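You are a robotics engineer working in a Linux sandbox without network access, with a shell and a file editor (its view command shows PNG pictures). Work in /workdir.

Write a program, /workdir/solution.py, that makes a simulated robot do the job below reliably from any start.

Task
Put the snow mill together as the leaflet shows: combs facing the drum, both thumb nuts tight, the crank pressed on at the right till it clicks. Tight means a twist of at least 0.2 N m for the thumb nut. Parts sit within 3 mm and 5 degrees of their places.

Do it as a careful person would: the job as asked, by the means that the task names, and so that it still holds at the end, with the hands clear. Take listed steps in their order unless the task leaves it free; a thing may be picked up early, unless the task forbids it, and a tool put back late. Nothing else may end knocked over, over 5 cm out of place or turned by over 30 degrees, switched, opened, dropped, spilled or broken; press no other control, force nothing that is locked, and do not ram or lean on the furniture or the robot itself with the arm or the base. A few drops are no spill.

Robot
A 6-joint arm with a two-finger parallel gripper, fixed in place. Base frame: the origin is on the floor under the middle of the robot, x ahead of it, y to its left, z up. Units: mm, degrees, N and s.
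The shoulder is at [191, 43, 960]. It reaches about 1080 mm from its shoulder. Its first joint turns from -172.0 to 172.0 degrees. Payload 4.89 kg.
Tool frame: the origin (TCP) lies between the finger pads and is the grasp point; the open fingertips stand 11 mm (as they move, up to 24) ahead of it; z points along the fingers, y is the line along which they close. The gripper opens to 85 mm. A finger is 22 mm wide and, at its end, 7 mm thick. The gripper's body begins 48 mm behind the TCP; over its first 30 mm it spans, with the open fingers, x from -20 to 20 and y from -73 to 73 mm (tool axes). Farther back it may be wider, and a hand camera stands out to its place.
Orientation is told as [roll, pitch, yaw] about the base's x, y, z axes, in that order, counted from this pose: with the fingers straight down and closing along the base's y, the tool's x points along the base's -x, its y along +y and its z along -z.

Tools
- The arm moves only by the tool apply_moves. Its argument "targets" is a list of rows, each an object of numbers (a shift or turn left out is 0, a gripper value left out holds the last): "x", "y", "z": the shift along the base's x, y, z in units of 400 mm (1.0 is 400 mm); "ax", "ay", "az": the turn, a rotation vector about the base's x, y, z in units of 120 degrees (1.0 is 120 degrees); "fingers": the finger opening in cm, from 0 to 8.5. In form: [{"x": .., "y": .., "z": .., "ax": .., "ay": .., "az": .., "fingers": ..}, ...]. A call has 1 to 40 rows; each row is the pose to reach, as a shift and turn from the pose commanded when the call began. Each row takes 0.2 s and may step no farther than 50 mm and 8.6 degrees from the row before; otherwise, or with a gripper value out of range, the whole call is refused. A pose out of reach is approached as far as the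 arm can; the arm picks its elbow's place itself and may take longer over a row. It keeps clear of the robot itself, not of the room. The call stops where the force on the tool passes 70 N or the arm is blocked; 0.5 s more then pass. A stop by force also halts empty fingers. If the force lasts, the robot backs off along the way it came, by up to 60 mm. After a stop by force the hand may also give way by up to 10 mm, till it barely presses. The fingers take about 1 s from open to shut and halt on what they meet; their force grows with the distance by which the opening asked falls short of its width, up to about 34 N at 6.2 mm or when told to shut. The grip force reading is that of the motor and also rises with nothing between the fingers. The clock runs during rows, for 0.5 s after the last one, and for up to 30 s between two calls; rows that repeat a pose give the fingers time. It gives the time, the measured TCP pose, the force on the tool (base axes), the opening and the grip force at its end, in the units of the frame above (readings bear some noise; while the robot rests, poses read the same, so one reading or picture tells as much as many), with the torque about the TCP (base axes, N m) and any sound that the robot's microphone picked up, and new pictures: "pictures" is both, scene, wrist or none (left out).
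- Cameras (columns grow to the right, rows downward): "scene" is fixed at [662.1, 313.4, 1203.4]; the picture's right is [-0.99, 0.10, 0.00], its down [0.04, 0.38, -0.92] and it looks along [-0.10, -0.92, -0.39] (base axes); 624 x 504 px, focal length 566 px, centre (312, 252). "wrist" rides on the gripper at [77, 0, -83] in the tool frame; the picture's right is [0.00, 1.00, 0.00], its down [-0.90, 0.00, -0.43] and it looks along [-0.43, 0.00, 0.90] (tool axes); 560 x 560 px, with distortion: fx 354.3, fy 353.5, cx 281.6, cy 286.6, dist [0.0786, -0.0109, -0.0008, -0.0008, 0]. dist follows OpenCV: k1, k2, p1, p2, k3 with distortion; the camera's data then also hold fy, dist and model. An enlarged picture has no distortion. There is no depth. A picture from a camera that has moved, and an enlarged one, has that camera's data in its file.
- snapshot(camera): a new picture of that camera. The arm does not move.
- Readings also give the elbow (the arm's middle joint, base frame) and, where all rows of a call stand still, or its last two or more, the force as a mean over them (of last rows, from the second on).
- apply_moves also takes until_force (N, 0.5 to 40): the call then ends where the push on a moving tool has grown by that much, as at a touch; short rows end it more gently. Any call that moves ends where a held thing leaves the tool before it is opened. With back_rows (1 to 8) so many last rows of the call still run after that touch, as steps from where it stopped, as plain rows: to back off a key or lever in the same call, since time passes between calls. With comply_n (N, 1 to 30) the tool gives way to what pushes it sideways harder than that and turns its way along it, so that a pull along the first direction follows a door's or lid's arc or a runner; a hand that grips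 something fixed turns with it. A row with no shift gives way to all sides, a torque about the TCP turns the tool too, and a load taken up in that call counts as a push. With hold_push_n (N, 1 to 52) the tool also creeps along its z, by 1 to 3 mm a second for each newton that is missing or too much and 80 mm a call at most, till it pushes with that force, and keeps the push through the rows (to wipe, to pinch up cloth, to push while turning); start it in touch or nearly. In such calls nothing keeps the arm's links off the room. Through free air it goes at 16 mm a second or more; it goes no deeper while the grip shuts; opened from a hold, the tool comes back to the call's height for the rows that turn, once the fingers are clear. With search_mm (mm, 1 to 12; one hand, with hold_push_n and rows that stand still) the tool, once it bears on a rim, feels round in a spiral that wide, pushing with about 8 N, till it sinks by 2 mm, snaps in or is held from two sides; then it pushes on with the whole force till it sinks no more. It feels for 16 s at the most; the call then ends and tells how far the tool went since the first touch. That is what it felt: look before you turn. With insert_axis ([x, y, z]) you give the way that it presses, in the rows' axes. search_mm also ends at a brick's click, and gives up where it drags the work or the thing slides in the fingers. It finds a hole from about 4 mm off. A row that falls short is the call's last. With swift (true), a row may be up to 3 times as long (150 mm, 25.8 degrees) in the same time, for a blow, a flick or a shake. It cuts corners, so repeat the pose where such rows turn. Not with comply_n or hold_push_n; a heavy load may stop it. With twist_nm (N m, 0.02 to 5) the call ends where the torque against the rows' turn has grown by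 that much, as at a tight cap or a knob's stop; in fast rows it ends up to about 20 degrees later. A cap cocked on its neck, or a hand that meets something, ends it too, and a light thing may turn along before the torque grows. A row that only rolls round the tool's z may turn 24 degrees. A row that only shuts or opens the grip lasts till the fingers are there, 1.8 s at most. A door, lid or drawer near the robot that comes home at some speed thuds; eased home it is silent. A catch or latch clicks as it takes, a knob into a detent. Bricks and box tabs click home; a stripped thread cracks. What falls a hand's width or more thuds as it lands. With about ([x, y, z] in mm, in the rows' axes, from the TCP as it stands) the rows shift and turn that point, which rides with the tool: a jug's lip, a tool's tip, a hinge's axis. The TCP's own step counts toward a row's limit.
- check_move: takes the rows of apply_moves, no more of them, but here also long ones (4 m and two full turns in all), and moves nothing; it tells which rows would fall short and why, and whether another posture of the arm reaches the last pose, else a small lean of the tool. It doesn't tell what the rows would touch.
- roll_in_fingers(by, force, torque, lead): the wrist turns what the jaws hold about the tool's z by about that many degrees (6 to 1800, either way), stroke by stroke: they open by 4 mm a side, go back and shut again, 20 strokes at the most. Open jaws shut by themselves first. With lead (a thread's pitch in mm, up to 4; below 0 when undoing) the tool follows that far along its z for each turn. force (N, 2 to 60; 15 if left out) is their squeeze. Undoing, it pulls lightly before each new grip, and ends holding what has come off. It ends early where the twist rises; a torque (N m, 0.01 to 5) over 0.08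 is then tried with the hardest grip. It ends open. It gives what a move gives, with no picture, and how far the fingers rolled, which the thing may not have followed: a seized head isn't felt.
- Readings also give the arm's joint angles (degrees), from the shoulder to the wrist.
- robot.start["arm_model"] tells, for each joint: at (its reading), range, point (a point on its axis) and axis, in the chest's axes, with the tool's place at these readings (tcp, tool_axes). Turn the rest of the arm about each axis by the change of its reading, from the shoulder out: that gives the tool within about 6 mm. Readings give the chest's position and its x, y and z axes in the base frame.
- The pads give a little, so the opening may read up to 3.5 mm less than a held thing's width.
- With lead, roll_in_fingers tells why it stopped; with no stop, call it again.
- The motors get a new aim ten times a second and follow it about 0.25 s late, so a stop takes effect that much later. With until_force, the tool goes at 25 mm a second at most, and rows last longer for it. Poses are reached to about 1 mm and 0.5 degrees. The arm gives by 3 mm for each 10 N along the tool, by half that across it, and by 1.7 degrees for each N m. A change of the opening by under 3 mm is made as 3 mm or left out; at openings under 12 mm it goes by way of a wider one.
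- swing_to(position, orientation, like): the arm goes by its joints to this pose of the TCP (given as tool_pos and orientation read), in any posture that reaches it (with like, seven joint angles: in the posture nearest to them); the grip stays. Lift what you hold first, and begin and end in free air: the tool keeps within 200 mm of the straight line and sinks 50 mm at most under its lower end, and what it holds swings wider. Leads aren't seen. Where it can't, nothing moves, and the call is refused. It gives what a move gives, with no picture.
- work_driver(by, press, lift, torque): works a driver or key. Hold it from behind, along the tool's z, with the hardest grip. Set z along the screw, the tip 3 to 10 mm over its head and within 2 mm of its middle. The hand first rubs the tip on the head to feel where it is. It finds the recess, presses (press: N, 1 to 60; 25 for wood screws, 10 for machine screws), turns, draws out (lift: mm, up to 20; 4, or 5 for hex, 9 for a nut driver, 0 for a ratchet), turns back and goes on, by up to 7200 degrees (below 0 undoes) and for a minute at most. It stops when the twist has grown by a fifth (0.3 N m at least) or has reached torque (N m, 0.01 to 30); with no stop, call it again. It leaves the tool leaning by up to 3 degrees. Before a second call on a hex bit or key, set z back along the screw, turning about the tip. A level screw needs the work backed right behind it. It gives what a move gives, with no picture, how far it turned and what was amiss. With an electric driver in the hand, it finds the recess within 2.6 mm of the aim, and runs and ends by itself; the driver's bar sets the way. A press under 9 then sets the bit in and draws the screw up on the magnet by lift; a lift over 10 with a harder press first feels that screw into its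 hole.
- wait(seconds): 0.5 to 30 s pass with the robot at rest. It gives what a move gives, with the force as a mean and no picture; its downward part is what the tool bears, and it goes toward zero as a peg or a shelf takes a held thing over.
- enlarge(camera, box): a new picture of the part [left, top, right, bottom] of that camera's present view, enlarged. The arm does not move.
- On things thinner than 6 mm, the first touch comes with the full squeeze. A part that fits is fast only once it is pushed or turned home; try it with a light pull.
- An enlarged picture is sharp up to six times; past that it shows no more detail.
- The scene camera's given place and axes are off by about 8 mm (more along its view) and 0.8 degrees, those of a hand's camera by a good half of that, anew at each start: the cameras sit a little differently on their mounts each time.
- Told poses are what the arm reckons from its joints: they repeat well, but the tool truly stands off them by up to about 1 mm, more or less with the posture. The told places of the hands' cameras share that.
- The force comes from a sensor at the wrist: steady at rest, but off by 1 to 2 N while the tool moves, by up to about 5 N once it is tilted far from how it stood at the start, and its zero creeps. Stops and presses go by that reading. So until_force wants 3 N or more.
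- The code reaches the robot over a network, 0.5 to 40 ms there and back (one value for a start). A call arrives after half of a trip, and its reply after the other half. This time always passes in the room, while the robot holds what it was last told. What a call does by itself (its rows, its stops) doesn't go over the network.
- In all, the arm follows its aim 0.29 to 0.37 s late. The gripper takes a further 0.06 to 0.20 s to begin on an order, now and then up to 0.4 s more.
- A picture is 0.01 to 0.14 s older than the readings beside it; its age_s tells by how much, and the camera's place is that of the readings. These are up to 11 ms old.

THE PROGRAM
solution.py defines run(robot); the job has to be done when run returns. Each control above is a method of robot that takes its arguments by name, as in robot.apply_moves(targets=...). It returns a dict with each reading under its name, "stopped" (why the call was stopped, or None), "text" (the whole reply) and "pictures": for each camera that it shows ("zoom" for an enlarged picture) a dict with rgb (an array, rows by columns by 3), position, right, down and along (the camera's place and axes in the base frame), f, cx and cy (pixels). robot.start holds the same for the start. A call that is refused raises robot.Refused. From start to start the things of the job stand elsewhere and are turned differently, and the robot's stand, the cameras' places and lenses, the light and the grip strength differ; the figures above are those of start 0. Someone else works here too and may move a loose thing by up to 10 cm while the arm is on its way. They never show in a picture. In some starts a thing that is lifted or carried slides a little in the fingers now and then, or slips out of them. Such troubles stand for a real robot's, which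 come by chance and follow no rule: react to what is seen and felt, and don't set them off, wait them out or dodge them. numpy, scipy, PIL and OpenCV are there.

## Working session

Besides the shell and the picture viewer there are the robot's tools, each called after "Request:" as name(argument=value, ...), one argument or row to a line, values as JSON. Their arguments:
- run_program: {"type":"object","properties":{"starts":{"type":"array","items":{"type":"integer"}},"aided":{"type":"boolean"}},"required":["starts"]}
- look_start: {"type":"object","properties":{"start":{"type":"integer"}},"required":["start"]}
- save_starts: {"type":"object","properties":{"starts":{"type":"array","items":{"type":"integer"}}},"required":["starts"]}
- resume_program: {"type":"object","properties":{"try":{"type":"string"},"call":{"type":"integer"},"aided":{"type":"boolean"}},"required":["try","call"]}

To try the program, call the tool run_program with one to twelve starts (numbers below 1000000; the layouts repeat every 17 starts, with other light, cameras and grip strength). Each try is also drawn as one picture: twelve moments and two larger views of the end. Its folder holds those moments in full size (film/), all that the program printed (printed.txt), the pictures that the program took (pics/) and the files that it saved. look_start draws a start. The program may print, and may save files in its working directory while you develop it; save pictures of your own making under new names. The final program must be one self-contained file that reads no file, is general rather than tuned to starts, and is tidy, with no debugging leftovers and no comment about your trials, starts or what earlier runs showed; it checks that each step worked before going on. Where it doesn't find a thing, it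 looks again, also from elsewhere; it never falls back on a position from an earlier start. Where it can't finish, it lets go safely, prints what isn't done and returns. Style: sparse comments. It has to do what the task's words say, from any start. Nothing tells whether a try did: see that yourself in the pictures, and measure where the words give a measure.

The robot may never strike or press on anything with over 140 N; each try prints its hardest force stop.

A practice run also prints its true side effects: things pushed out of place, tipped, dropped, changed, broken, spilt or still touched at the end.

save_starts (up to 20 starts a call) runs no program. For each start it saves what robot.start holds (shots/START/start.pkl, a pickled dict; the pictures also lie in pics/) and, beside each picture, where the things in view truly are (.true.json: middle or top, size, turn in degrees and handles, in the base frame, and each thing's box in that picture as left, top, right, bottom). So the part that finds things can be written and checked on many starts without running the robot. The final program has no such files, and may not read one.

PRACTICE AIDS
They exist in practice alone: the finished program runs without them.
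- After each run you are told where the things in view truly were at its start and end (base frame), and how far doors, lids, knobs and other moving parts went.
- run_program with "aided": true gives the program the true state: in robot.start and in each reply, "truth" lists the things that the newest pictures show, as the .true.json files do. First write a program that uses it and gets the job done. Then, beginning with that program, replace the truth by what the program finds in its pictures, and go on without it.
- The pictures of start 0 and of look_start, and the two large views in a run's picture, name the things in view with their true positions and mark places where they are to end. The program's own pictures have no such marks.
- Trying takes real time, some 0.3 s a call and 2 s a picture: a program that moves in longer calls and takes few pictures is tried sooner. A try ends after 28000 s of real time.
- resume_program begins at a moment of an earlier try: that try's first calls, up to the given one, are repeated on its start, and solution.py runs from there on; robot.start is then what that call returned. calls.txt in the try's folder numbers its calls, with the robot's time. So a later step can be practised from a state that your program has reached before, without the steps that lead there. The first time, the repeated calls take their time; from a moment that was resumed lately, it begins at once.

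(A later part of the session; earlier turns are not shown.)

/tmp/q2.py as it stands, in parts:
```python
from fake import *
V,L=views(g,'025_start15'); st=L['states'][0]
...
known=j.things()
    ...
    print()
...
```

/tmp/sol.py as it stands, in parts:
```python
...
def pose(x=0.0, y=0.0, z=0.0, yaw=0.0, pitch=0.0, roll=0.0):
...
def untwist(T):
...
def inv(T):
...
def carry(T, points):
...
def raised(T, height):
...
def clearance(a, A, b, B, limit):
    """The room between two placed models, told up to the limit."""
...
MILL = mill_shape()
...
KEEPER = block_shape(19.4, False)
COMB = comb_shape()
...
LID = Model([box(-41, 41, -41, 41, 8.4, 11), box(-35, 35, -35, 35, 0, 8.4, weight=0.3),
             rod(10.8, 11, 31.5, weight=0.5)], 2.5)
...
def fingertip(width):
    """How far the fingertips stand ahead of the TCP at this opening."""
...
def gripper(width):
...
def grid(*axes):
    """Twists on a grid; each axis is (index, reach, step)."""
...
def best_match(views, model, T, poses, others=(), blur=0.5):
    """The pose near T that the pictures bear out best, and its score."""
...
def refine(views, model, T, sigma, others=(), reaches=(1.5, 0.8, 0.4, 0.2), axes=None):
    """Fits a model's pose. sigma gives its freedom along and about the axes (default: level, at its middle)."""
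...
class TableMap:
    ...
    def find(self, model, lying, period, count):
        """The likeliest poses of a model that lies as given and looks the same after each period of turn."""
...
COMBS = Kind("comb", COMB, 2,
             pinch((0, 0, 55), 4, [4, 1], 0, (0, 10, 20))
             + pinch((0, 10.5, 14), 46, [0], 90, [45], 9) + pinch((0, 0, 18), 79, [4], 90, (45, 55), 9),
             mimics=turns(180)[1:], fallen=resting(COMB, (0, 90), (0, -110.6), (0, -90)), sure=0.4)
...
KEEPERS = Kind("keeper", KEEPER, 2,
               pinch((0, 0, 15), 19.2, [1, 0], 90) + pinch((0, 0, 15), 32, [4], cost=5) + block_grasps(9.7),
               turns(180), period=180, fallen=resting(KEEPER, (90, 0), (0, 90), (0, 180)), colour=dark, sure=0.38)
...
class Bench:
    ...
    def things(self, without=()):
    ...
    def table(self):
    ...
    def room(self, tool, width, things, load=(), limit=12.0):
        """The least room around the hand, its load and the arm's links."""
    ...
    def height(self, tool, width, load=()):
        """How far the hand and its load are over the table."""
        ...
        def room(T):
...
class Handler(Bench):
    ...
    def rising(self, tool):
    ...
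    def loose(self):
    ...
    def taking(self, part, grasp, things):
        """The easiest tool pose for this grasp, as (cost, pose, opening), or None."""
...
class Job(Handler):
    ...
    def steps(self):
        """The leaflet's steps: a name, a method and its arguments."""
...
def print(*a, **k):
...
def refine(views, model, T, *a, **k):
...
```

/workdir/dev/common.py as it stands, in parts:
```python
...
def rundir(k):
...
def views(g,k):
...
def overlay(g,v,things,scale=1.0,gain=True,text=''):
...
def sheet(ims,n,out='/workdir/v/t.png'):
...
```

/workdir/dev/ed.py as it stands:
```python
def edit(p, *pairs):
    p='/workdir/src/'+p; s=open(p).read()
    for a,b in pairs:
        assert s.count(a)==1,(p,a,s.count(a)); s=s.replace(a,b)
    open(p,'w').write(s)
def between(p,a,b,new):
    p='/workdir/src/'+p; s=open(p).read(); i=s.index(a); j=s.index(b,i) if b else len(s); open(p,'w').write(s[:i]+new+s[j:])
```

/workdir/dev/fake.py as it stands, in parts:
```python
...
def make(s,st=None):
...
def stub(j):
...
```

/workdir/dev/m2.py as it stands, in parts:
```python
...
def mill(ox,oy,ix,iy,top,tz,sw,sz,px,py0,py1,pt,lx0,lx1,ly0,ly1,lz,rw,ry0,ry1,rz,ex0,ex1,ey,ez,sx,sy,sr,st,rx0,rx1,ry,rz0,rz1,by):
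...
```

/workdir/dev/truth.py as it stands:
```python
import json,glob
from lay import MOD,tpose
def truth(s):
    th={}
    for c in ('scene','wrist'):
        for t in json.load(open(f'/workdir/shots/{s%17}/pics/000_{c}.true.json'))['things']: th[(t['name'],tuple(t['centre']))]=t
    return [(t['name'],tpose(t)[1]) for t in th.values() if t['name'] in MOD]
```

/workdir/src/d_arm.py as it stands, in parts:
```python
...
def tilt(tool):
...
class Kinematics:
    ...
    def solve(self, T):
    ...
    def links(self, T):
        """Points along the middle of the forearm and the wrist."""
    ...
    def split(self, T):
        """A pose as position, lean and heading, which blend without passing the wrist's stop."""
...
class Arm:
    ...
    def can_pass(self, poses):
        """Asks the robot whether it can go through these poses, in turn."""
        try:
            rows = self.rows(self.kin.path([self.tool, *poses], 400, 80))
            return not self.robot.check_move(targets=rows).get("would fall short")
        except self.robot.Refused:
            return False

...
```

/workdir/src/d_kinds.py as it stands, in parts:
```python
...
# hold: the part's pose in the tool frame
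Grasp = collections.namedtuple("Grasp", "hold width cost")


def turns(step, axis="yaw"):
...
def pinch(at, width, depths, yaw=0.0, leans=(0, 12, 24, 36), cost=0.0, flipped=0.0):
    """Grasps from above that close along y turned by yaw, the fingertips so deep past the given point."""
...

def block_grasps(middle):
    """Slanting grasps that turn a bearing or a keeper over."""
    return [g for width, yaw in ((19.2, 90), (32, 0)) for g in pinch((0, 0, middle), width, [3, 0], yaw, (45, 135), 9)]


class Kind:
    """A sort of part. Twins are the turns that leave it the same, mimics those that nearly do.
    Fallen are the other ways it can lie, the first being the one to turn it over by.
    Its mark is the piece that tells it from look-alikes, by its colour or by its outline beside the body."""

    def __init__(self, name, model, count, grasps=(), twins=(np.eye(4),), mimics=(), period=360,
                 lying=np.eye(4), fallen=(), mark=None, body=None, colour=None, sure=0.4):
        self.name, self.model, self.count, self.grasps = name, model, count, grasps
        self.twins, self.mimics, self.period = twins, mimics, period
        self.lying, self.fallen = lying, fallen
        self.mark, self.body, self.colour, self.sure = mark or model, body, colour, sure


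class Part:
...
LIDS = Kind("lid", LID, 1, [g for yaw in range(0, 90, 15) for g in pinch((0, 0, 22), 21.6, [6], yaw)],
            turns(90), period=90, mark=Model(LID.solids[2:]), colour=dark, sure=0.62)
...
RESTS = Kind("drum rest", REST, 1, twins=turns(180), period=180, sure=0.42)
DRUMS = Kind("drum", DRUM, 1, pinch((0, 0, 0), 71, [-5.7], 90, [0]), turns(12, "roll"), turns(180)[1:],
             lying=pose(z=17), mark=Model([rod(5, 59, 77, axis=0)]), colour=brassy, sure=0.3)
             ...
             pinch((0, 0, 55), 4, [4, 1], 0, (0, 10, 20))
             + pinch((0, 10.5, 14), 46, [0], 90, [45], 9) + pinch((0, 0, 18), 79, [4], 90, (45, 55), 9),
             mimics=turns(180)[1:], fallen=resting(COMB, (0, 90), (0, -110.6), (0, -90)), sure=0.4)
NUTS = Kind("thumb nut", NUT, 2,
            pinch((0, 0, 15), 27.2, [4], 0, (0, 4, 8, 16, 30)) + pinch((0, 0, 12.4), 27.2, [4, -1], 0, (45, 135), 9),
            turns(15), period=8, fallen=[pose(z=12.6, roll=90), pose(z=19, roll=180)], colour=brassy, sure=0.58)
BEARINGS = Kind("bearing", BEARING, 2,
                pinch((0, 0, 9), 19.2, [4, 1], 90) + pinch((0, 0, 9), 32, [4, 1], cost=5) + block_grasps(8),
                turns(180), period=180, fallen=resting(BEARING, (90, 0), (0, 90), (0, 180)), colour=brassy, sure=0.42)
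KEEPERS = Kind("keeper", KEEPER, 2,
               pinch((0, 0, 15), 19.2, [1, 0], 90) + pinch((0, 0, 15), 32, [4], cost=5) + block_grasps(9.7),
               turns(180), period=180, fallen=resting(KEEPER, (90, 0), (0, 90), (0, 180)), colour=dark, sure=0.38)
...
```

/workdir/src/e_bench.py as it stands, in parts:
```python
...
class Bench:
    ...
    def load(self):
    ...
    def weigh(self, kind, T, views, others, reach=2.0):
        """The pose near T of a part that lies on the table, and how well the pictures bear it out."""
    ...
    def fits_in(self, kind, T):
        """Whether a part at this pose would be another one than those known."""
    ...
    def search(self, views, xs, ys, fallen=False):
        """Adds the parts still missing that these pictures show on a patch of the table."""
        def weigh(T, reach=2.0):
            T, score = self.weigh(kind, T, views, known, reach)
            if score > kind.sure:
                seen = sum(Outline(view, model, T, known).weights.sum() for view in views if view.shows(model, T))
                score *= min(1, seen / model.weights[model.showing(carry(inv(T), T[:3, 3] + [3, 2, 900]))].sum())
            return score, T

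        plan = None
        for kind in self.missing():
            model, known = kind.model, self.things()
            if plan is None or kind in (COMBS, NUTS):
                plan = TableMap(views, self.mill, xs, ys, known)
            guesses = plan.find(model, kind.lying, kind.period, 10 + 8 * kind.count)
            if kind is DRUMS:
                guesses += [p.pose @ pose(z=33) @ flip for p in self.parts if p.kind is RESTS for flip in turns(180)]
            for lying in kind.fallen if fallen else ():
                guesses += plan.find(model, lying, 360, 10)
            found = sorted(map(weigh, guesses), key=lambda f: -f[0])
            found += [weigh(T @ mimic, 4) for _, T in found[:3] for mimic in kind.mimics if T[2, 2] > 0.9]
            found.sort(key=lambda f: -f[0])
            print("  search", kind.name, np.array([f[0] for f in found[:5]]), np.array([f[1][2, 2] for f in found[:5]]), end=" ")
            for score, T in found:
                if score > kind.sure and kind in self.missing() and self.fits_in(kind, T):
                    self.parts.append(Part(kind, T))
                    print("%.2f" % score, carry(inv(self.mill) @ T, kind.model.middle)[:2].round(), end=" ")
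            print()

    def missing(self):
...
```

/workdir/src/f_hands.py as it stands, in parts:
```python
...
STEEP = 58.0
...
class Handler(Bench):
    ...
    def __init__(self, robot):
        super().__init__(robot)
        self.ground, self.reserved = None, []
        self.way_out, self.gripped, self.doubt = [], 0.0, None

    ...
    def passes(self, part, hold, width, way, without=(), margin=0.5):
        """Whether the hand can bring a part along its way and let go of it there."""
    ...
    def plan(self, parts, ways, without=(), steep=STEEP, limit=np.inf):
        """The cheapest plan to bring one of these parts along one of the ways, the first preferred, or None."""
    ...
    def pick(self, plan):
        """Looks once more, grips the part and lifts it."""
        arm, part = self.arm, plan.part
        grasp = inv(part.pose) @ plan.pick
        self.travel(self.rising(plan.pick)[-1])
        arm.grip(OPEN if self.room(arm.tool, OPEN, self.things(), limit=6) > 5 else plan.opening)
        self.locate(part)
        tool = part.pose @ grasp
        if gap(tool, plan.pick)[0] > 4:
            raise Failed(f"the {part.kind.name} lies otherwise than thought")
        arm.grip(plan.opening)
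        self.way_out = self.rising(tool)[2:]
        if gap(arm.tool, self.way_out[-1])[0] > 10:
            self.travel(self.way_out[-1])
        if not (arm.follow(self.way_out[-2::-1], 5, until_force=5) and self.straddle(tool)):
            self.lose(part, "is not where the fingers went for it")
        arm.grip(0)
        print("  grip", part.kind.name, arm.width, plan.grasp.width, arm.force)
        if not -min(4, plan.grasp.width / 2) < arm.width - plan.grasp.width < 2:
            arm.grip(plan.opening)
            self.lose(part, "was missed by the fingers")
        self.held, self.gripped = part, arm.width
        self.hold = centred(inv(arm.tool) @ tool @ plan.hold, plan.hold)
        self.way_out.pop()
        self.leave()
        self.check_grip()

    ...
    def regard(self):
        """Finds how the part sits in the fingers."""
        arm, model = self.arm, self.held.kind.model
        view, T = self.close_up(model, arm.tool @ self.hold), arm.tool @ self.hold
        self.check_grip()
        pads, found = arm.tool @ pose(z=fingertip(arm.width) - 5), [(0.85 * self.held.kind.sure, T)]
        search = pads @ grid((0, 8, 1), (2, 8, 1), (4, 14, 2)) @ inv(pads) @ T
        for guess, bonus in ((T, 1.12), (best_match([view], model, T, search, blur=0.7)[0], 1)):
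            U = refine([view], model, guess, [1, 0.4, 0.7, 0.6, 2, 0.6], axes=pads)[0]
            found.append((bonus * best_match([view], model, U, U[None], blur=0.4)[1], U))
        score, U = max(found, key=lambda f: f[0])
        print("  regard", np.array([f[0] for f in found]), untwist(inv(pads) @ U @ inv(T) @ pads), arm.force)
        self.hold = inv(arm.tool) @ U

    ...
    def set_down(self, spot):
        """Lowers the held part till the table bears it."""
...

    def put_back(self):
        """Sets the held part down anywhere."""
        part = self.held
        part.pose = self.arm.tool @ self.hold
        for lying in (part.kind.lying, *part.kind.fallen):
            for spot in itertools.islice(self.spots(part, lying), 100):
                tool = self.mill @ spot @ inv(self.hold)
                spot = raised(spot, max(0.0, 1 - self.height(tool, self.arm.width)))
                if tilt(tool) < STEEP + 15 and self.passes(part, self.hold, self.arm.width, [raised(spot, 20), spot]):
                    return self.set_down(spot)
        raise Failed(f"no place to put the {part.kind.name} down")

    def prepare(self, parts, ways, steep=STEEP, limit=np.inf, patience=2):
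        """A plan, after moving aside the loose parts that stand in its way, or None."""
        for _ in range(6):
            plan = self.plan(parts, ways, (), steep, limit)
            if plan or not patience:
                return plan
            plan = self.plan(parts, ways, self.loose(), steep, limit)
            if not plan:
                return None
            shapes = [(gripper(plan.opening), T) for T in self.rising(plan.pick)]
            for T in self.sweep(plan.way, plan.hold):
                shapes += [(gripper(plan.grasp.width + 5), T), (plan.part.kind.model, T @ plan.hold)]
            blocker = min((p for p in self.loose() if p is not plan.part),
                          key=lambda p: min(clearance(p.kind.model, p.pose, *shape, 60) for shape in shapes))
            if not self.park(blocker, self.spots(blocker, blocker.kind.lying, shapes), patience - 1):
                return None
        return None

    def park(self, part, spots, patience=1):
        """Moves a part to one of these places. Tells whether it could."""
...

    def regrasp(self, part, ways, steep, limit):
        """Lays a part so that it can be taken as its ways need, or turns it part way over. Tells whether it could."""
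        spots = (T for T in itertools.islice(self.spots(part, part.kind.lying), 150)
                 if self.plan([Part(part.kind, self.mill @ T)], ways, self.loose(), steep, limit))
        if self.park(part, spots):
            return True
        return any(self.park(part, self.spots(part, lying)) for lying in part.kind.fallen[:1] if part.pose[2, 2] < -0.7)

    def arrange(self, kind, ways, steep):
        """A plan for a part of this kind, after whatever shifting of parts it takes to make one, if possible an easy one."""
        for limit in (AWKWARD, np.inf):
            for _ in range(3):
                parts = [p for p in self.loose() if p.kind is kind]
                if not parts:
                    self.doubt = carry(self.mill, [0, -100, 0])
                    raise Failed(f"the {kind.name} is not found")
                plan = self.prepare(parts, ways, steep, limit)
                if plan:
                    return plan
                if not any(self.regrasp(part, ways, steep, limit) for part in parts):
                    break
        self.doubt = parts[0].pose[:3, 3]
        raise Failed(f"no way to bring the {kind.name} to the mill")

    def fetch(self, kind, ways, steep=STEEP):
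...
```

View /workdir/v/a.png

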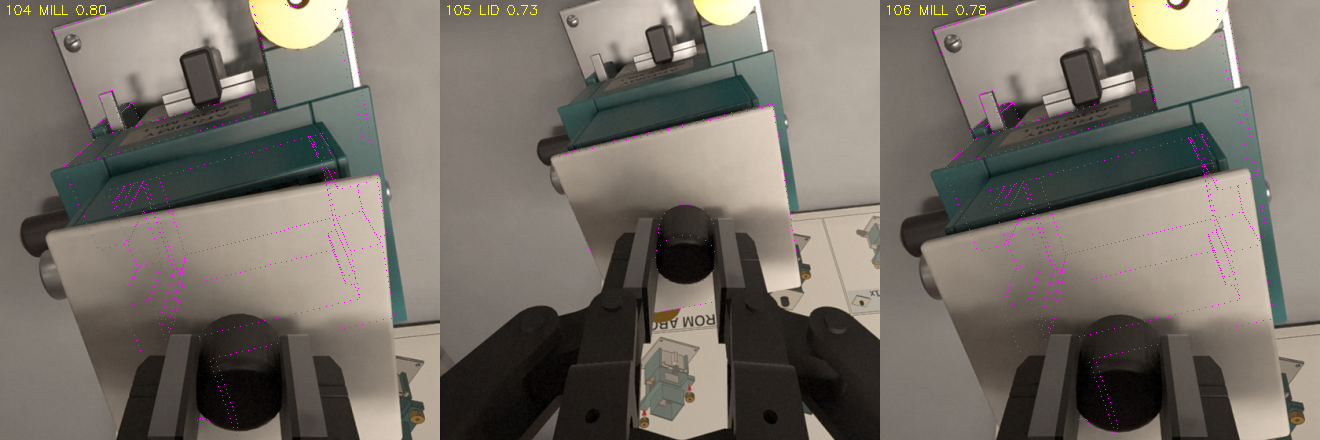

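```bash
cd /workdir/dev && cat > /tmp/q3.py <<'EOF'
from fake import *
V,L=views(g,'025_start2'); v=V[103]
fs=[f for f in L['fits'] if f[0][0][0]==103]; T=fs[0][2]
pads=v.tool@pose(z=fingertip(v.width)-5)
for f in fs: print(untwist(inv(pads)@f[2]@inv(T)@pads),untwist(inv(pads)@f[3]@inv(T)@pads),f[4])
for gr in (grid((0,8,1),(2,8,1),(4,14,2)),grid((0,8,1),(2,8,1),(4,14,2),(5,6,1.5))):
    U,s=best_match([v],LID,T,pads@gr@inv(pads)@T,blur=0.7); print(s,untwist(inv(pads)@U@inv(T)@pads))
    U,sp=refine([v],LID,U,[1,.4,.7,.6,2,1.5],axes=pads); print(sp,best_match([v],LID,U,U[None],blur=0.4)[1],untwist(inv(pads)@U@inv(T)@pads))
sheet([overlay(g,v,[(LID,T,(0,255,0)),(LID,U)],.9)],1)
EOF
cat > /workdir/dev/py <<'EOF'
#!/bin/bash
cd /workdir/dev; PYTHONPATH=/workdir/dev:$PYTHONPATH exec python "$@"
EOF
chmod +x py; ./py /tmp/q2.py; ./py /tmp/q3.py
```

```text
[ -30.86 -213.32    0.72    0.06    0.04 -176.89]
[  70.37 -203.38    0.79   -0.03   -0.05  134.11]
0 [  69. -203.  135.] 0.54 | 1 [-372.  -68.  145.] 0.01 | 2 [ -87. -145.  175.] 0.23 | 3 [-375.  -64.  -37.] 0.02 | 4 [-123. -143.  175.] 0.04 | 5 [-382.  -63.  151.] 0.0 | 6 [-104. -145.  168.] 0.08 | 7 [-126. -143. -178.] 0.05 | 8 [-112. -171.    0.] 0.04 | 9 [-365.  -53.  -10.] 0.02 | 10 [-388.   20. -145.] 0.01 | 11 [-105. -145. -175.] 0.06 | 12 [-380. -266.    0.] 0.06 | 13 [ -97. -177.  -10.] 0.09 | 14 [-138. -167.  -13.] 0.03 | 15 [-136. -143.  178.] 0.04 | 16 [ -88. -143. -178.] 0.2 | 17 [ -96. -145. -178.] 0.06 | 18 [-391.   15.   27.] 0.01 | 19 [-125. -173.  -10.] 0.05 | 20 [ -31. -215. -175.] 0.62 | 21 [-111. -173.  -10.] 0.05 | 22 [-370.  -25. -178.] 0.07 | 23 [-423.  174. -108.] 0.03 | 24 [-368.   32.  -30.] 0.05 | 25 [-237.  -41.   -7.] 0.04 | 41 [ -30. -213.  178.] 0.62 | 54 [ -32. -209.    3.] 0.23 | 
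true 0.6267128138776237
true 0.544210742372624
0 [  69. -203.  135.] 0.55 | 1 [-365.  -27.   20.] 0.02 | 2 [216. 179.   0.] 0.07 | 3 [260. 179.   0.] 0.06 | 4 [-370.  -25. -178.] 0.03 | 5 [181. 177.  10.] 0.09 | 6 [234. 179.   0.] 0.08 | 7 [-391.   17.   27.] -0.03 | 8 [260. 177.  -3.] 0.07 | 9 [-388.   19. -151.] -0.03 | 10 [246. 177.  -3.] 0.1 | 11 [-367.  -23.  175.] 0.03 | 12 [-131.  196.  -91.] 0.28 | 13 [-365.  -29.   -7.] 0.0 | 14 [191. 175.   7.] 0.08 | 15 [165. 171.   7.] 0.26 | 16 [242. 179.   3.] 0.08 | 17 [232. 179.  -3.] 0.08 | 18 [-372.  -29.   -3.] -0.02 | 19 [-135. -165.  -20.] 0.01 | 20 [-131.  196.  -87.] 0.31 | 21 [101. 169. -84.] 0.05 | 22 [-374.  -63.  -13.] 0.0 | 23 [208. 203. 178.] 0.21 | 24 [-423.  174. -108.] 0.03 | 25 [274. 179.   0.] 0.03 | 128 [ -31. -215. -175.] 0.58 | 
true 0.5898413727925625
true 0.5538904625917357
[ 0.  0.  0. -0. -0. -0.] [ 0.47  0.15 -0.03 -0.13  0.13  0.09] 0.3301331350113244
[  1.   0.   7.  -0. -12.  -0.] [  0.89  -0.19   6.57   0.11 -10.86   0.01] 0.5597251122965914
0.5674071689489376 [  1.   0.   7.  -0. -12.  -0.]
0.566737697811935 0.4997829037335355 [  0.9   -0.18   6.53   0.11 -10.84   0.04]
0.781464812878368 [-1.   0.   5.  -0.  -0.   4.5]
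0.6999068791946008 0.7754415198598555 [-0.69  0.26  4.21  0.29 -0.    4.2 ]
```

```bash
cd /workdir/dev && grep -h -A3 "fetch lid" ../runs/02[235]*/log.txt | grep regard | cut -c1-100; cat > /tmp/q4.py <<'EOF'
from fake import *
V,L=views(g,'025_start15'); st=L['states'][-1]
j=stub(make(15,st)); j.arm.mount=st['mount']
f=[f for f in L['fits'] if f[1]=='KEEPER'][-1]
part=[p for p in j.loose() if p.kind is KEEPERS][0]; part.pose=f[3]; print(untwist(inv(j.mill)@part.pose),part.pose[:3,:3])
for g_ in KEEPERS.grasps:
    t=j.taking(part,g_,j.things([part]))
    tl=min(tilt(part.pose@tw@inv(g_.hold)) for tw in KEEPERS.twins)
    if tl<58: 
        T=min((part.pose@tw@inv(g_.hold) for tw in KEEPERS.twins),key=tilt)
        print(g_.width,g_.cost,round(tl),round(j.height(T,g_.width),1),round(j.height(T,g_.width+8),1),t and round(t[0],1), 'upright h',round(j.height(j.mill@inv(g_.hold),g_.width),1),round(j.height(j.mill@inv(g_.hold),g_.width+6),1),round(tilt(inv(g_.hold))))
EOF
./py /tmp/q4.py
```

```text
  regard [0.77 0.68] [ 0.25  0.11 -0.86  0.33 -0.3   0.1 ] [ 0.93 -0.41 -0.4 ]
  regard [0.93 0.83] [ 0.06  0.09 -0.35 -0.05 -0.08  0.07] [ 0.89  0.26 -0.53]
  regard [0.95 0.82] [-0.3   0.09 -0.65  0.05 -0.04  0.38] [-1.35  1.21 -0.12]
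  regard [0.95 0.82] [-0.17  0.07 -0.62 -0.07 -0.08  0.  ] [ 0.59  0.07 -0.02]
  regard [0.85 0.76] [-0.13  0.08 -0.4   0.1   0.07 -0.07] [ 0.2  -0.52 -1.08]
  regard [0.93 0.84] [ 0.13  0.17 -0.39  0.07 -0.21 -0.15] [ 1.16 -0.57  0.92]
  regard [0.95 0.86] [-0.45  0.26 -0.   -0.14 -0.13  0.11] [-0.11 -0.11 -0.35]
  regard [0.9  0.82] [ 0.42 -0.08 -0.7   0.35 -0.59  0.07] [ 0.13 -0.15 -0.36]
  regard [0.53 0.94 0.81] [-0.06  0.08 -0.79  0.12  0.37  0.14] [-0.17 -0.74 -0.53]
  regard [0.53 0.92 0.82] [ 0.49 -0.02 -0.6   0.23 -0.52  0.12] [-0.34 -0.2  -0.19]
  regard [0.53 0.93 0.8 ] [ 0.14  0.13 -0.72  0.16 -0.05 -0.37] [ 0.8  -0.38  0.12]
  regard [0.53 0.88 0.78] [-0.01  0.1  -0.67  0.2  -0.16  0.01] [-0.78 -0.56 -0.4 ]
  regard [0.53 0.45 0.49] [ 0.  0.  0. -0. -0. -0.] [-0.55 -0.85 -0.17]
  regard [0.53 0.81 0.72] [-0.37 -0.05 -0.34 -0.03 -0.19  0.35] [-1.67  1.   -0.08]
  regard [0.53 0.88 0.78] [-0.01  0.01 -0.48  0.18  0.11  0.03] [ 0.24  0.9  -1.62]
  regard [0.53 0.9  0.85] [-0.34  0.15 -0.65  0.15  0.4   0.16] [-0.18  0.69 -0.03]
[-236.4     6.53   16.56   67.72  -71.73  -71.71] [[ 0.75 -0.    0.66]
 [ 0.66 -0.   -0.75]
 [ 0.    1.    0.  ]]
19.2 0.0 54 8.8 9.1 None upright h 9.2 9.4 36
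19.2 0.0 54 7.3 7.3 None upright h 9.2 9.4 36
19.2 0.0 54 8.8 9.1 None upright h 9.2 9.4 36
19.2 0.0 54 7.3 7.3 None upright h 9.2 9.4 36
19.2 1.5 54 9.4 9.6 None upright h 10.0 10.2 36
19.2 1.5 54 7.9 7.9 None upright h 10.0 10.2 36
19.2 1.5 54 9.4 9.6 None upright h 10.0 10.2 36
19.2 1.5 54 7.9 7.9 None upright h 10.0 10.2 36
19.2 9.0 45 8.6 8.9 None upright h -174.3 -174.3 135
19.2 9.0 45 8.6 8.9 None upright h 1.6 1.8 45
19.2 9.0 45 8.6 8.9 None upright h 1.6 1.8 45
19.2 9.0 45 8.6 8.9 None upright h -174.4 -174.4 135
19.2 9.0 45 8.6 8.9 None upright h -174.4 -174.4 135
19.2 9.0 45 8.6 8.9 None upright h 1.6 1.8 45
19.2 9.0 45 8.6 8.9 None upright h 1.6 1.8 45
19.2 9.0 45 8.6 8.9 None upright h -174.3 -174.3 135
19.2 10.5 45 10.7 11.0 None upright h -176.4 -176.4 135
19.2 10.5 45 10.7 11.0 None upright h 3.7 3.9 45
19.2 10.5 45 10.7 11.0 None upright h 3.7 3.9 45
19.2 10.5 45 10.7 11.0 None upright h -176.5 -176.5 135
19.2 10.5 45 10.7 11.0 None upright h -176.5 -176.5 135
19.2 10.5 45 10.7 11.0 None upright h 3.7 3.9 45
19.2 10.5 45 10.7 11.0 None upright h 3.7 3.9 45
19.2 10.5 45 10.7 11.0 None upright h -176.4 -176.4 135
```

```bash
cd /workdir/dev && cat >> /tmp/q4.py <<'EOF'
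print()
things=j.things([part])
for g_ in KEEPERS.grasps:
  for tw in KEEPERS.twins:
    T=part.pose@tw@inv(g_.hold)
    if tilt(T)<58 and g_.cost==9:
        P=j.kin.solve(T); print(T[:3,2],P.spare.round(),round(P.roll),[round(j.room(U,35,things,limit=4),1) for U in j.rising(T)],[round(clearance(gripper(35),U,KEEPER,part.pose,2),1) for U in j.rising(T)], j.kin.links(T)[:,2].min()-j.table())
EOF
./py /tmp/q4.py | tail -9
```

```text
[ 0.47 -0.53 -0.71] [187. 455. 464.] -18 [np.float64(-49.2), np.float64(-44.6), np.float64(-41.1), np.float64(-36.9), np.float64(-31.5), np.float64(-11.0)] [2, 2, 2, 2, 2, 2] 118.75733621128597
[-0.47  0.53 -0.71] [-179.  821.  987.] -12 [4, 4, 4, 4, 4, np.float64(-0.3)] [2, 2, 2, 2, 2, 2] 132.02994786722013
[-0.47  0.53 -0.71] [-179.  821.  987.] 168 [4, 4, 4, 4, 4, np.float64(-0.3)] [2, 2, 2, 2, 2, 2] 132.02994786722013
[ 0.47 -0.53 -0.71] [187. 455. 464.] 162 [np.float64(-49.2), np.float64(-44.6), np.float64(-41.1), np.float64(-36.9), np.float64(-31.5), np.float64(-11.0)] [2, 2, 2, 2, 2, 2] 118.75733621128609
[ 0.47 -0.53 -0.71] [187. 455. 464.] -18 [np.float64(-49.2), np.float64(-44.6), np.float64(-41.1), np.float64(-36.9), np.float64(-31.5), np.float64(-11.0)] [2, 2, 2, 2, 2, 2] 118.75733621128597
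[-0.47  0.53 -0.71] [-179.  821.  987.] -12 [4, 4, 4, 4, 4, np.float64(-0.3)] [2, 2, 2, 2, 2, 2] 132.02994786722013
[-0.47  0.53 -0.71] [-179.  821.  987.] 168 [4, 4, 4, 4, 4, np.float64(-0.3)] [2, 2, 2, 2, 2, 2] 132.02994786722013
[ 0.47 -0.53 -0.71] [187. 455. 464.] 162 [np.float64(-49.2), np.float64(-44.6), np.float64(-41.1), np.float64(-36.9), np.float64(-31.5), np.float64(-11.0)] [2, 2, 2, 2, 2, 2] 118.75733621128609
```

```bash
cd /workdir/dev && cat > /tmp/e3.py <<'EOF'
from ed import *
edit('d_arm.py',
('''        """Asks the robot whether it can go through these poses, in turn."""
        try:
''','''        """Asks the robot whether it can go through these poses, in turn."""
        poses = poses[::-1 - len(poses) // 32][::-1]
        try:
'''))
edit('d_kinds.py',
('''    """Slanting grasps that turn a bearing or a keeper over."""
    return [g for width, yaw in ((19.2, 90), (32, 0)) for g in pinch((0, 0, middle), width, [3, 0], yaw, (45, 135), 9)]
''','''    """Grasps that move a fallen bearing or keeper, or turn it over."""
    return [g for width, yaw in ((19.2, 90), (32, 0)) for g in pinch((0, 0, middle), width, [3, 0], yaw, ROUND, 9)]
'''),
('''Grasp = collections.namedtuple("Grasp", "hold width cost")
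''','''Grasp = collections.namedtuple("Grasp", "hold width cost")
ROUND = 45, 90, 135, 180
'''),
('''pinch((0, 10.5, 14), 46, [0], 90, [45], 9) + pinch((0, 0, 18), 79, [4], 90, (45, 55), 9)''',
 '''pinch((0, 10.5, 14), 46, [0], 90, (45, 90), 9) + pinch((0, 0, 18), 79, [4], 90, (45, 55, 100), 9)'''),
('''27.2, [4, -1], 0, (45, 135), 9)''','''27.2, [4, -1], 0, ROUND, 9)'''),
('''    Fallen are the other ways it can lie, the first being the one to turn it over by.
''','''    Fallen are the other ways it can lie, from the nearest to upright on.
'''))
edit('e_bench.py',
('''            guesses = plan.find(model, kind.lying, kind.period, 10 + 8 * kind.count)
            if kind is DRUMS:
                guesses += [p.pose @ pose(z=33) @ flip for p in self.parts if p.kind is RESTS for flip in turns(180)]
            for lying in kind.fallen if fallen else ():
                guesses += plan.find(model, lying, 360, 10)
            found = sorted(map(weigh, guesses), key=lambda f: -f[0])
            found += [weigh(T @ mimic, 4) for _, T in found[:3] for mimic in kind.mimics if T[2, 2] > 0.9]
            found.sort(key=lambda f: -f[0])
            print("  search", kind.name, np.array([f[0] for f in found[:5]]), np.array([f[1][2, 2] for f in found[:5]]), end=" ")
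            for score, T in found:
                if score > kind.sure and kind in self.missing() and self.fits_in(kind, T):
                    self.parts.append(Part(kind, T))
                    print("%.2f" % score, carry(inv(self.mill) @ T, kind.model.middle)[:2].round(), end=" ")
            print()
''','''            guesses = [plan.find(model, kind.lying, kind.period, 160)]
            guesses += [plan.find(model, lying, 360, 50) for lying in kind.fallen if fallen]
            if kind is DRUMS:
                guesses += [[p.pose @ pose(z=33) @ flip for p in self.parts if p.kind is RESTS for flip in turns(180)]]
            for batch in (slice(24), slice(24, None)):
                found = sorted((weigh(T) for row in guesses for T in row[batch]), key=lambda f: -f[0])
                found += [weigh(T @ mimic, 4) for _, T in found[:3] for mimic in kind.mimics if T[2, 2] > 0.9]
                found.sort(key=lambda f: -f[0])
                print("  search", kind.name, np.array([f[0] for f in found[:5]]), np.array([f[1][2, 2] for f in found[:5]]), end=" ")
                for score, T in found:
                    if score > kind.sure and kind in self.missing() and self.fits_in(kind, T):
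                        self.parts.append(Part(kind, T))
                        print("%.2f" % score, carry(inv(self.mill) @ T, kind.model.middle)[:2].round(), end=" ")
                print()
                if kind not in self.missing():
                    break
'''))
edit('f_hands.py',
('self.way_out, self.gripped, self.doubt = [], 0.0, None','self.way_out, self.gripped, self.doubt, self.origin = [], 0.0, None, None'),
('self.held, self.gripped = part, arm.width','self.held, self.gripped, self.origin = part, arm.width, inv(self.mill) @ part.pose'),
('''        search = pads @ grid((0, 8, 1), (2, 8, 1), (4, 14, 2)) @ inv(pads) @ T
''','''        swivel = 12 if self.held.kind is LIDS else 0
        search = pads @ grid((0, 8, 1), (2, 8, 1), (4, 14, 2), (5, swivel, 2)) @ inv(pads) @ T
'''))
between('f_hands.py','    def put_back(self','    def prepare','''    def put_back(self):
        """Sets the held part down anywhere."""
        part = self.held
        part.pose = self.arm.tool @ self.hold
        spots = [itertools.islice(self.spots(part, lying), 100) for lying in (part.kind.lying, *part.kind.fallen)]
        for spot in itertools.chain(spots[0], [self.origin], *spots[1:]):
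            tool = self.mill @ spot @ inv(self.hold)
            spot = raised(spot, max(0.0, 1 - self.height(tool, self.arm.width)))
            if tilt(tool) < STEEP + 15 and self.passes(part, self.hold, self.arm.width, [raised(spot, 20), spot]):
                return self.set_down(spot)
        self.set_down(self.origin)

''')
between('f_hands.py','    def regrasp(self','    def arrange','''    def regrasp(self, part, ways, steep, limit):
        """Lays a part so that it can be taken as its ways need, or so that it can be turned further upright.
        Tells whether it could."""
        def usable(*attitudes):
            return {k for k, grasp in enumerate(kind.grasps)
                    if any(tilt(T @ twin @ inv(grasp.hold)) < STEEP for T in attitudes for twin in kind.twins)}

        def handy(spot):
            trial = Part(kind, self.mill @ spot)
            if lying is kind.lying:
                return self.plan([trial], ways, self.loose(), steep, limit)
            return any(self.taking(trial, kind.grasps[k], self.things([part])) for k in onward)

        kind, attitudes = part.kind, (part.kind.lying, *part.kind.fallen)
        for lying in attitudes:
            if lying[2, 2] > part.pose[2, 2] - 0.5 and usable(lying) & usable(part.pose):
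                onward = usable(lying) & usable(*(T for T in attitudes if T[2, 2] > lying[2, 2] + 0.5))
                if self.park(part, filter(handy, itertools.islice(self.spots(part, lying), 150))):
                    return True
                if lying is kind.lying and part.pose[2, 2] < 0.7 and self.park(part, self.spots(part, lying)):
                    return True
        return False

''')
edit('f_hands.py',('''            for _ in range(3):
                parts =''','''            for _ in range(5):
                parts ='''))
EOF
./py /tmp/e3.py; cat > fallen.py <<'EOF'
# planner test: a part of some kind has fallen at random places and attitudes
from fake import *
def one(s,seed,names):
    rng=np.random.default_rng(seed); L=pickle.load(open(rundir(f'start{s}')+'/log.pkl','rb')) if 0 else None
    st=ALL[s]; idx={'bearing':(2,3),'comb':(4,5),'keeper':(7,8),'thumb nut':(10,11),'drum':(6,),'crank':(12,),'lid':(13,),'hopper':(9,),'screen':(1,),'drawer':(0,)}
    name=names[rng.integers(len(names))]; k=idx[name][-1]
    j=stub(make(s,st[k])); part=[p for p in j.loose() if p.kind.name==name][0]; kind=part.kind
    while True:
        a=rng.integers(len(kind.fallen)); xy=carry(inv(j.mill),part.pose[:3,3])[:2]*rng.uniform(.5,1)+rng.normal(0,30,2)
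        T=j.mill@pose(*xy,0,rng.uniform(0,360))@kind.fallen[a]
        if all(clearance(kind.model,T,*t,5)>1 for t in j.things([part])) and xy[1]>-250: break
    part.pose=T; steps=list(j.steps()); j.steps=lambda:steps[:k+1]
    return trial(j,f'{s}/{seed} {name} att{a} {xy.round()}',k)
ALL={}
for r in sorted(glob.glob('/workdir/runs/02[35]_*')):
    st=pickle.load(open(r+'/log.pkl','rb'))['states']
    if len(st)>=14 and len(st[0]['parts'])==15: ALL[int(r.split('start')[1])]=st
if __name__=='__main__':
    for seed in range(int(sys.argv[1]),int(sys.argv[2])): one(sorted(ALL)[seed%len(ALL)],seed,sys.argv[3].split(','))
EOF
(timeout 550 ./py fallen.py 0 20 "bearing,comb,keeper,thumb nut" > /tmp/f1.txt 2>&1 & timeout 550 ./py fallen.py 20 40 "bearing,comb,keeper,thumb nut" > /tmp/f2.txt 2>&1; wait); cut -c1-200 /tmp/f1.txt /tmp/f2.txt
```

```text
0/0 thumb nut att1 [ -66. -164.] 6 s; park thumb nut ; park thumb nut 
1/1 comb att0 [161. -43.] 4 s; park comb 
2/2 thumb nut att0 [-129. -126.] 4 s; park thumb nut 
4/3 thumb nut att0 [ -62. -153.] 4 s; park thumb nut 
6/4 keeper att2 [148.  31.] 14 s; park hopper ; park keeper ; park hopper ; park keeper 
7/5 keeper att2 [-257.   -3.] 4 s; park keeper ; park keeper 
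9/6 comb att1 [-129. -148.] 21 s; park comb ; park comb ; park comb ; park comb ; park comb ; park comb ; park comb ; park comb ; park comb ; park comb ; FAIL front comb Failed('no way to bring the co
10/7 thumb nut att1 [-92. -81.] 25 s; FAIL front thumb nut Failed('no way to bring the thumb nut to the mill') ['screw_on', 'fetch', 'arrange']
11/8 keeper att0 [118. -11.] 14 s; FAIL left keeper Failed('no way to bring the keeper to the mill') ['drop_in', 'fetch', 'arrange']
13/9 comb att2 [-120.  -83.] 36 s; park comb ; park comb ; park comb ; park comb ; park comb ; park comb ; park comb ; park comb ; park comb ; park comb ; FAIL front comb Failed('no way to bring the c
14/10 thumb nut att1 [-108.   32.] 24 s; FAIL front thumb nut Failed('no way to bring the thumb nut to the mill') ['screw_on', 'fetch', 'arrange']
16/11 bearing att0 [66. 73.] 10 s; FAIL left bearing Failed('no way to bring the bearing to the mill') ['drop_in', 'fetch', 'arrange']
0/12 keeper att0 [-207.   -3.] 6 s; park keeper ; park keeper 
1/13 thumb nut att1 [-123.   23.] 16 s; park thumb nut ; park thumb nut ; park thumb nut 
2/14 bearing att0 [  54. -163.] 5 s; park comb ; park bearing 
4/15 thumb nut att1 [-152. -228.] 5 s; park thumb nut ; park thumb nut 
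6/16 keeper att1 [124.  42.] 16 s; park keeper ; park keeper ; keeper 8.3 24 35.2
7/17 keeper att2 [-177.  -48.] 4 s; park keeper ; park keeper 
9/18 thumb nut att0 [151. -77.] 14 s; park thumb nut ; park thumb nut 
10/19 keeper att1 [-343. -173.] 3 s; park keeper 
11/20 thumb nut att0 [-103.  -91.] 14 s; park thumb nut ; park thumb nut 
13/21 comb att2 [-142.  -78.] 32 s; park comb ; park comb ; park comb ; park comb ; park comb ; park comb ; park comb ; park comb ; park comb ; park comb ; FAIL front comb Failed('no way to bring the 
14/22 thumb nut att0 [-123.    5.] 14 s; park thumb nut ; park thumb nut 
16/23 bearing att1 [42. 96.] 12 s; FAIL left bearing Failed('no way to bring the bearing to the mill') ['drop_in', 'fetch', 'arrange']
0/24 comb att0 [-124. -107.] 3 s; park comb 
1/25 keeper att1 [-158.  187.] 3 s; park keeper 
2/26 thumb nut att0 [-156.  -26.] 14 s; park thumb nut ; park thumb nut 
4/27 bearing att2 [-175. -133.] 4 s; park bearing ; park bearing 
6/28 keeper att2 [116.  -1.] 15 s; park hopper ; park keeper ; park hopper ; park keeper 
7/29 thumb nut att0 [131. -20.] 9 s; park crank ; park thumb nut 
9/30 bearing att0 [-105.  -82.] 8 s; FAIL left bearing Failed('no way to bring the bearing to the mill') ['drop_in', 'fetch', 'arrange']
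10/31 keeper att2 [-179. -115.] 4 s; park keeper ; park keeper 
11/32 thumb nut att0 [-110.  -67.] 4 s; park thumb nut 
13/33 thumb nut att0 [-88.  -0.] 5 s; park thumb nut 
14/34 bearing att0 [-198. -200.] 4 s; park comb ; park bearing 
16/35 bearing att1 [ 63. 108.] 13 s; FAIL left bearing Failed('no way to bring the bearing to the mill') ['drop_in', 'fetch', 'arrange']
0/36 comb att0 [ -96. -108.] 3 s; park comb 
1/37 bearing att1 [146. -10.] 6 s; park comb ; park bearing 
2/38 bearing att1 [  50. -133.] 3 s; park bearing 
4/39 thumb nut att1 [ -87. -195.] 5 s; park thumb nut ; park thumb nut 
```

```bash
cd /workdir/dev && cat > /tmp/q5.py <<'EOF'
from fallen import *
j=stub(make(9,ALL[9][5])); part=[p for p in j.loose() if p.kind is COMBS][0]
for a in (0,1,2):
  for yaw in (0,180):
    part.pose=j.mill@pose(-150,-170,0,yaw)@COMBS.fallen[a]; things=[(MILL,j.mill)]
    print('att',a,yaw)
    for g_ in COMBS.grasps[::1]:
        T=part.pose@inv(g_.hold)
        if tilt(T)<58:
            U=j.mill@inv(g_.hold); w=g_.width
            print('  w',w,'tilt',round(tilt(T)),'h',round(j.height(T,w),1),round(j.height(T,min(85,w+16)),1),'take',bool(j.taking(part,g_,things)),'self',round(min(clearance(gripper(min(85,w+16)),X,COMB,part.pose,2) for X in j.rising(T)),1),'| up tilt',round(tilt(U)),'h',round(j.height(U,w),1))
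EOF
./py /tmp/q5.py
```

```text
att 0 0
  w 46 tilt 45 h 6.5 8.8 take False self 2 | up tilt 45 h 8.0
  w 46 tilt 0 h 12.5 15.8 take True self 2 | up tilt 90 h -43.9
  w 46 tilt 0 h 12.5 15.8 take True self 2 | up tilt 90 h -83.9
  w 46 tilt 45 h 6.5 8.8 take False self 2 | up tilt 45 h 8.0
  w 79 tilt 45 h -6.9 -5.2 take False self 2 | up tilt 45 h 9.1
  w 79 tilt 35 h -6.2 -4.2 take False self 2 | up tilt 55 h 8.2
  w 79 tilt 10 h -3.4 -1.1 take False self 2 | up tilt 100 h -62.5
  w 79 tilt 10 h -3.4 -1.1 take False self 2 | up tilt 100 h -100.1
  w 79 tilt 35 h -6.2 -4.2 take False self 2 | up tilt 55 h -1.9
  w 79 tilt 45 h -6.9 -5.2 take False self 2 | up tilt 45 h 9.1
att 0 180
  w 46 tilt 45 h 6.5 8.8 take True self 2 | up tilt 45 h 8.0
  w 46 tilt 0 h 12.5 15.8 take True self 2 | up tilt 90 h -43.9
  w 46 tilt 0 h 12.5 15.8 take True self 2 | up tilt 90 h -83.9
  w 46 tilt 45 h 6.5 8.8 take True self 2 | up tilt 45 h 8.0
  w 79 tilt 45 h -6.8 -5.1 take False self 2 | up tilt 45 h 9.1
  w 79 tilt 35 h -6.1 -4.2 take False self 2 | up tilt 55 h 8.2
  w 79 tilt 10 h -3.4 -1.0 take False self 2 | up tilt 100 h -62.5
  w 79 tilt 10 h -3.4 -1.0 take False self 2 | up tilt 100 h -100.1
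  w 79 tilt 35 h -6.1 -4.2 take False self 2 | up tilt 55 h -1.9
  w 79 tilt 45 h -6.8 -5.1 take False self 2 | up tilt 45 h 9.1
att 1 0
  w 46 tilt 21 h 5.2 8.3 take False self -1.9 | up tilt 90 h -84.1
  w 46 tilt 21 h 5.2 8.3 take False self -1.9 | up tilt 90 h -44.1
  w 79 tilt 11 h 11.1 13.5 take True self 2 | up tilt 100 h -100.3
  w 79 tilt 56 h 6.8 8.2 take True self 2 | up tilt 55 h -2.1
  w 79 tilt 56 h -4.6 -4.6 take False self 2 | up tilt 55 h 8.2
  w 79 tilt 11 h 11.1 13.5 take True self 2 | up tilt 100 h -62.6
att 1 180
  w 46 tilt 21 h 5.2 8.3 take False self -1.9 | up tilt 90 h -84.1
  w 46 tilt 21 h 5.2 8.3 take False self -1.9 | up tilt 90 h -44.1
  w 79 tilt 11 h 11.1 13.5 take True self 2 | up tilt 100 h -100.3
  w 79 tilt 56 h 6.8 8.1 take False self 2 | up tilt 55 h -2.1
  w 79 tilt 56 h -4.7 -4.7 take False self 2 | up tilt 55 h 8.2
  w 79 tilt 11 h 11.1 13.5 take True self 2 | up tilt 100 h -62.6
att 2 0
  w 46 tilt 0 h 6.5 9.8 take False self -1.9 | up tilt 90 h -84.1
  w 46 tilt 45 h 0.5 2.8 take False self -1.9 | up tilt 45 h 8.0
  w 46 tilt 45 h 0.5 2.8 take False self -1.9 | up tilt 45 h 8.0
  w 46 tilt 0 h 6.5 9.8 take False self -1.9 | up tilt 90 h -44.1
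  w 79 tilt 10 h 11.6 14.0 take True self 2 | up tilt 100 h -100.3
  w 79 tilt 35 h 8.9 10.8 take True self 2 | up tilt 55 h -2.1
  w 79 tilt 45 h 8.2 9.9 take True self 2 | up tilt 45 h 9.1
  w 79 tilt 45 h 8.2 9.9 take True self 2 | up tilt 45 h 9.1
  w 79 tilt 35 h 8.9 10.8 take True self 2 | up tilt 55 h 8.2
  w 79 tilt 10 h 11.6 14.0 take True self 2 | up tilt 100 h -62.6
att 2 180
  w 46 tilt 0 h 6.5 9.8 take False self -1.9 | up tilt 90 h -84.1
  w 46 tilt 45 h 0.5 2.8 take False self -1.9 | up tilt 45 h 8.0
  w 46 tilt 45 h 0.5 2.8 take False self -1.9 | up tilt 45 h 8.0
  w 46 tilt 0 h 6.5 9.8 take False self -1.9 | up tilt 90 h -44.1
  w 79 tilt 10 h 11.6 13.9 take True self 2 | up tilt 100 h -100.3
  w 79 tilt 35 h 8.8 10.8 take False self 2 | up tilt 55 h -2.1
  w 79 tilt 45 h 8.1 9.8 take False self 2 | up tilt 45 h 9.1
  w 79 tilt 45 h 8.1 9.8 take False self 2 | up tilt 45 h 9.1
  w 79 tilt 35 h 8.8 10.8 take False self 2 | up tilt 55 h 8.2
  w 79 tilt 10 h 11.6 13.9 take True self 2 | up tilt 100 h -62.6
```

```bash
cd /workdir/dev && cat > /tmp/e4.py <<'EOF'
from ed import *
edit('d_kinds.py',
('ROUND = 45, 90, 135, 180\n','ROUND = 45, 65, 90, 115, 135, 160, 180\n'),
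('''(45, 90), 9) + pinch((0, 0, 18), 79, [4], 90, (45, 55, 100), 9)''','''(45, 65, 90, 115), 9) + pinch((0, 0, 25), 79, [4], 90, (45, 55, 85, 110), 9)'''),
('''            pinch((0, 0, 15), 27.2, [4], 0, (0, 4, 8, 16, 30)) + pinch((0, 0, 12.4), 27.2, [4, -1], 0, ROUND, 9),''',
 '''            pinch((0, 0, 15), 27.2, [4], 0, (0, 4, 8, 16, 30)) + pinch((0, 0, 12.4), 27.2, [4, -1], 0, ROUND, 9)
            + top_and_bottom(19, [0]),'''),
('block_grasps(8)','block_grasps(16)'),('block_grasps(9.7)','block_grasps(19.4)'))
between('d_kinds.py','def block_grasps','class Kind','''def top_and_bottom(height, leans):
    """Grasps that close on the top and the bottom of a part that lies on its side."""
    return [g._replace(hold=g.hold @ pose(roll=90)) for g in pinch((0, -height / 2, 0), height, [3], 0, leans, 10)]


def block_grasps(height):
    """Grasps that move a fallen bearing or keeper, or turn it over."""
    return (pinch((0, 0, height / 2), 19.2, [3, 0], 90, ROUND, 9) + pinch((0, 0, height / 2), 32, [3, 0], 0, ROUND, 9)
            + top_and_bottom(height, (0, 25, 65, 90)))


''')
EOF
./py /tmp/e4.py; cat > /tmp/q6.py <<'EOF'
from fallen import *
for seed in map(int,sys.argv[1:]): one(sorted(ALL)[seed%len(ALL)],seed,"bearing,comb,keeper,thumb nut".split(','))
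EOF
(timeout 550 ./py /tmp/q6.py 6 7 8 9 10 13 40 41 42 43 44 45 46 47 > /tmp/f1.txt 2>&1 & timeout 550 ./py /tmp/q6.py 11 21 23 30 35 48 49 50 51 52 53 54 55 56 57 > /tmp/f2.txt 2>&1; wait); cut -c1-150 /tmp/f1.txt /tmp/f2.txt
```

```text
9/6 comb att1 [-129. -148.] 3 s; park comb 
10/7 thumb nut att1 [-92. -81.] 16 s; park thumb nut ; park thumb nut ; park thumb nut 
11/8 keeper att0 [118. -11.] 15 s; FAIL left keeper Failed('no way to bring the keeper to the mill') ['drop_in', 'fetch', 'arrange']
13/9 comb att2 [-120.  -83.] 6 s; park comb ; park comb 
14/10 thumb nut att1 [-108.   32.] 18 s; park thumb nut ; park thumb nut ; park thumb nut 
1/13 thumb nut att1 [-123.   23.] 17 s; park thumb nut ; park thumb nut ; park thumb nut 
6/40 keeper att0 [138. -16.] 4 s; park keeper 
7/41 keeper att2 [-245.    0.] 4 s; park keeper ; park keeper 
9/42 bearing att1 [-103.  -94.] 8 s; park bearing ; park bearing 
10/43 keeper att1 [-210. -111.] 3 s; park keeper 
11/44 keeper att0 [90. -1.] 13 s; FAIL left keeper Failed('no way to bring the keeper to the mill') ['drop_in', 'fetch', 'arrange']
13/45 thumb nut att1 [-99.  24.] 18 s; park thumb nut ; park thumb nut ; park thumb nut 
14/46 keeper att2 [-106.  -34.] 7 s; park keeper ; park keeper 
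16/47 bearing att0 [ 52. 111.] 9 s; park bearing ; park bearing 
16/11 bearing att0 [66. 73.] 10 s; park bearing ; park bearing 
13/21 comb att2 [-142.  -78.] 6 s; park comb ; park comb 
16/23 bearing att1 [42. 96.] 13 s; FAIL left bearing Failed('no way to bring the bearing to the mill') ['drop_in', 'fetch', 'arrange']
9/30 bearing att0 [-105.  -82.] 7 s; park bearing ; park bearing 
16/35 bearing att1 [ 63. 108.] 10 s; park bearing ; park bearing 
0/48 bearing att1 [ 18. 150.] 15 s; FAIL left bearing Failed('no way to bring the bearing to the mill') ['drop_in', 'fetch', 'arrange']
1/49 bearing att1 [108. -83.] 17 s; park bearing ; park bearing 
2/50 thumb nut att1 [-145. -116.] 12 s; park thumb nut ; park thumb nut ; park thumb nut 
4/51 comb att2 [  41. -198.] 2 s; park comb 
6/52 thumb nut att1 [ -74. -120.] 14 s; FAIL front thumb nut Failed('no way to bring the thumb nut to the mill') ['screw_on', 'fetch', 'arrange']
7/53 thumb nut att0 [181. -45.] 10 s; park crank ; park thumb nut 
9/54 comb att1 [-133. -167.] 2 s; park comb 
10/55 thumb nut att1 [-92. -10.] 19 s; park thumb nut ; park thumb nut ; park thumb nut 
11/56 comb att0 [ -77. -150.] 4 s; park comb ; park comb 
13/57 bearing att2 [-102.  -40.] 11 s; park thumb nut ; park bearing ; park bearing 
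```

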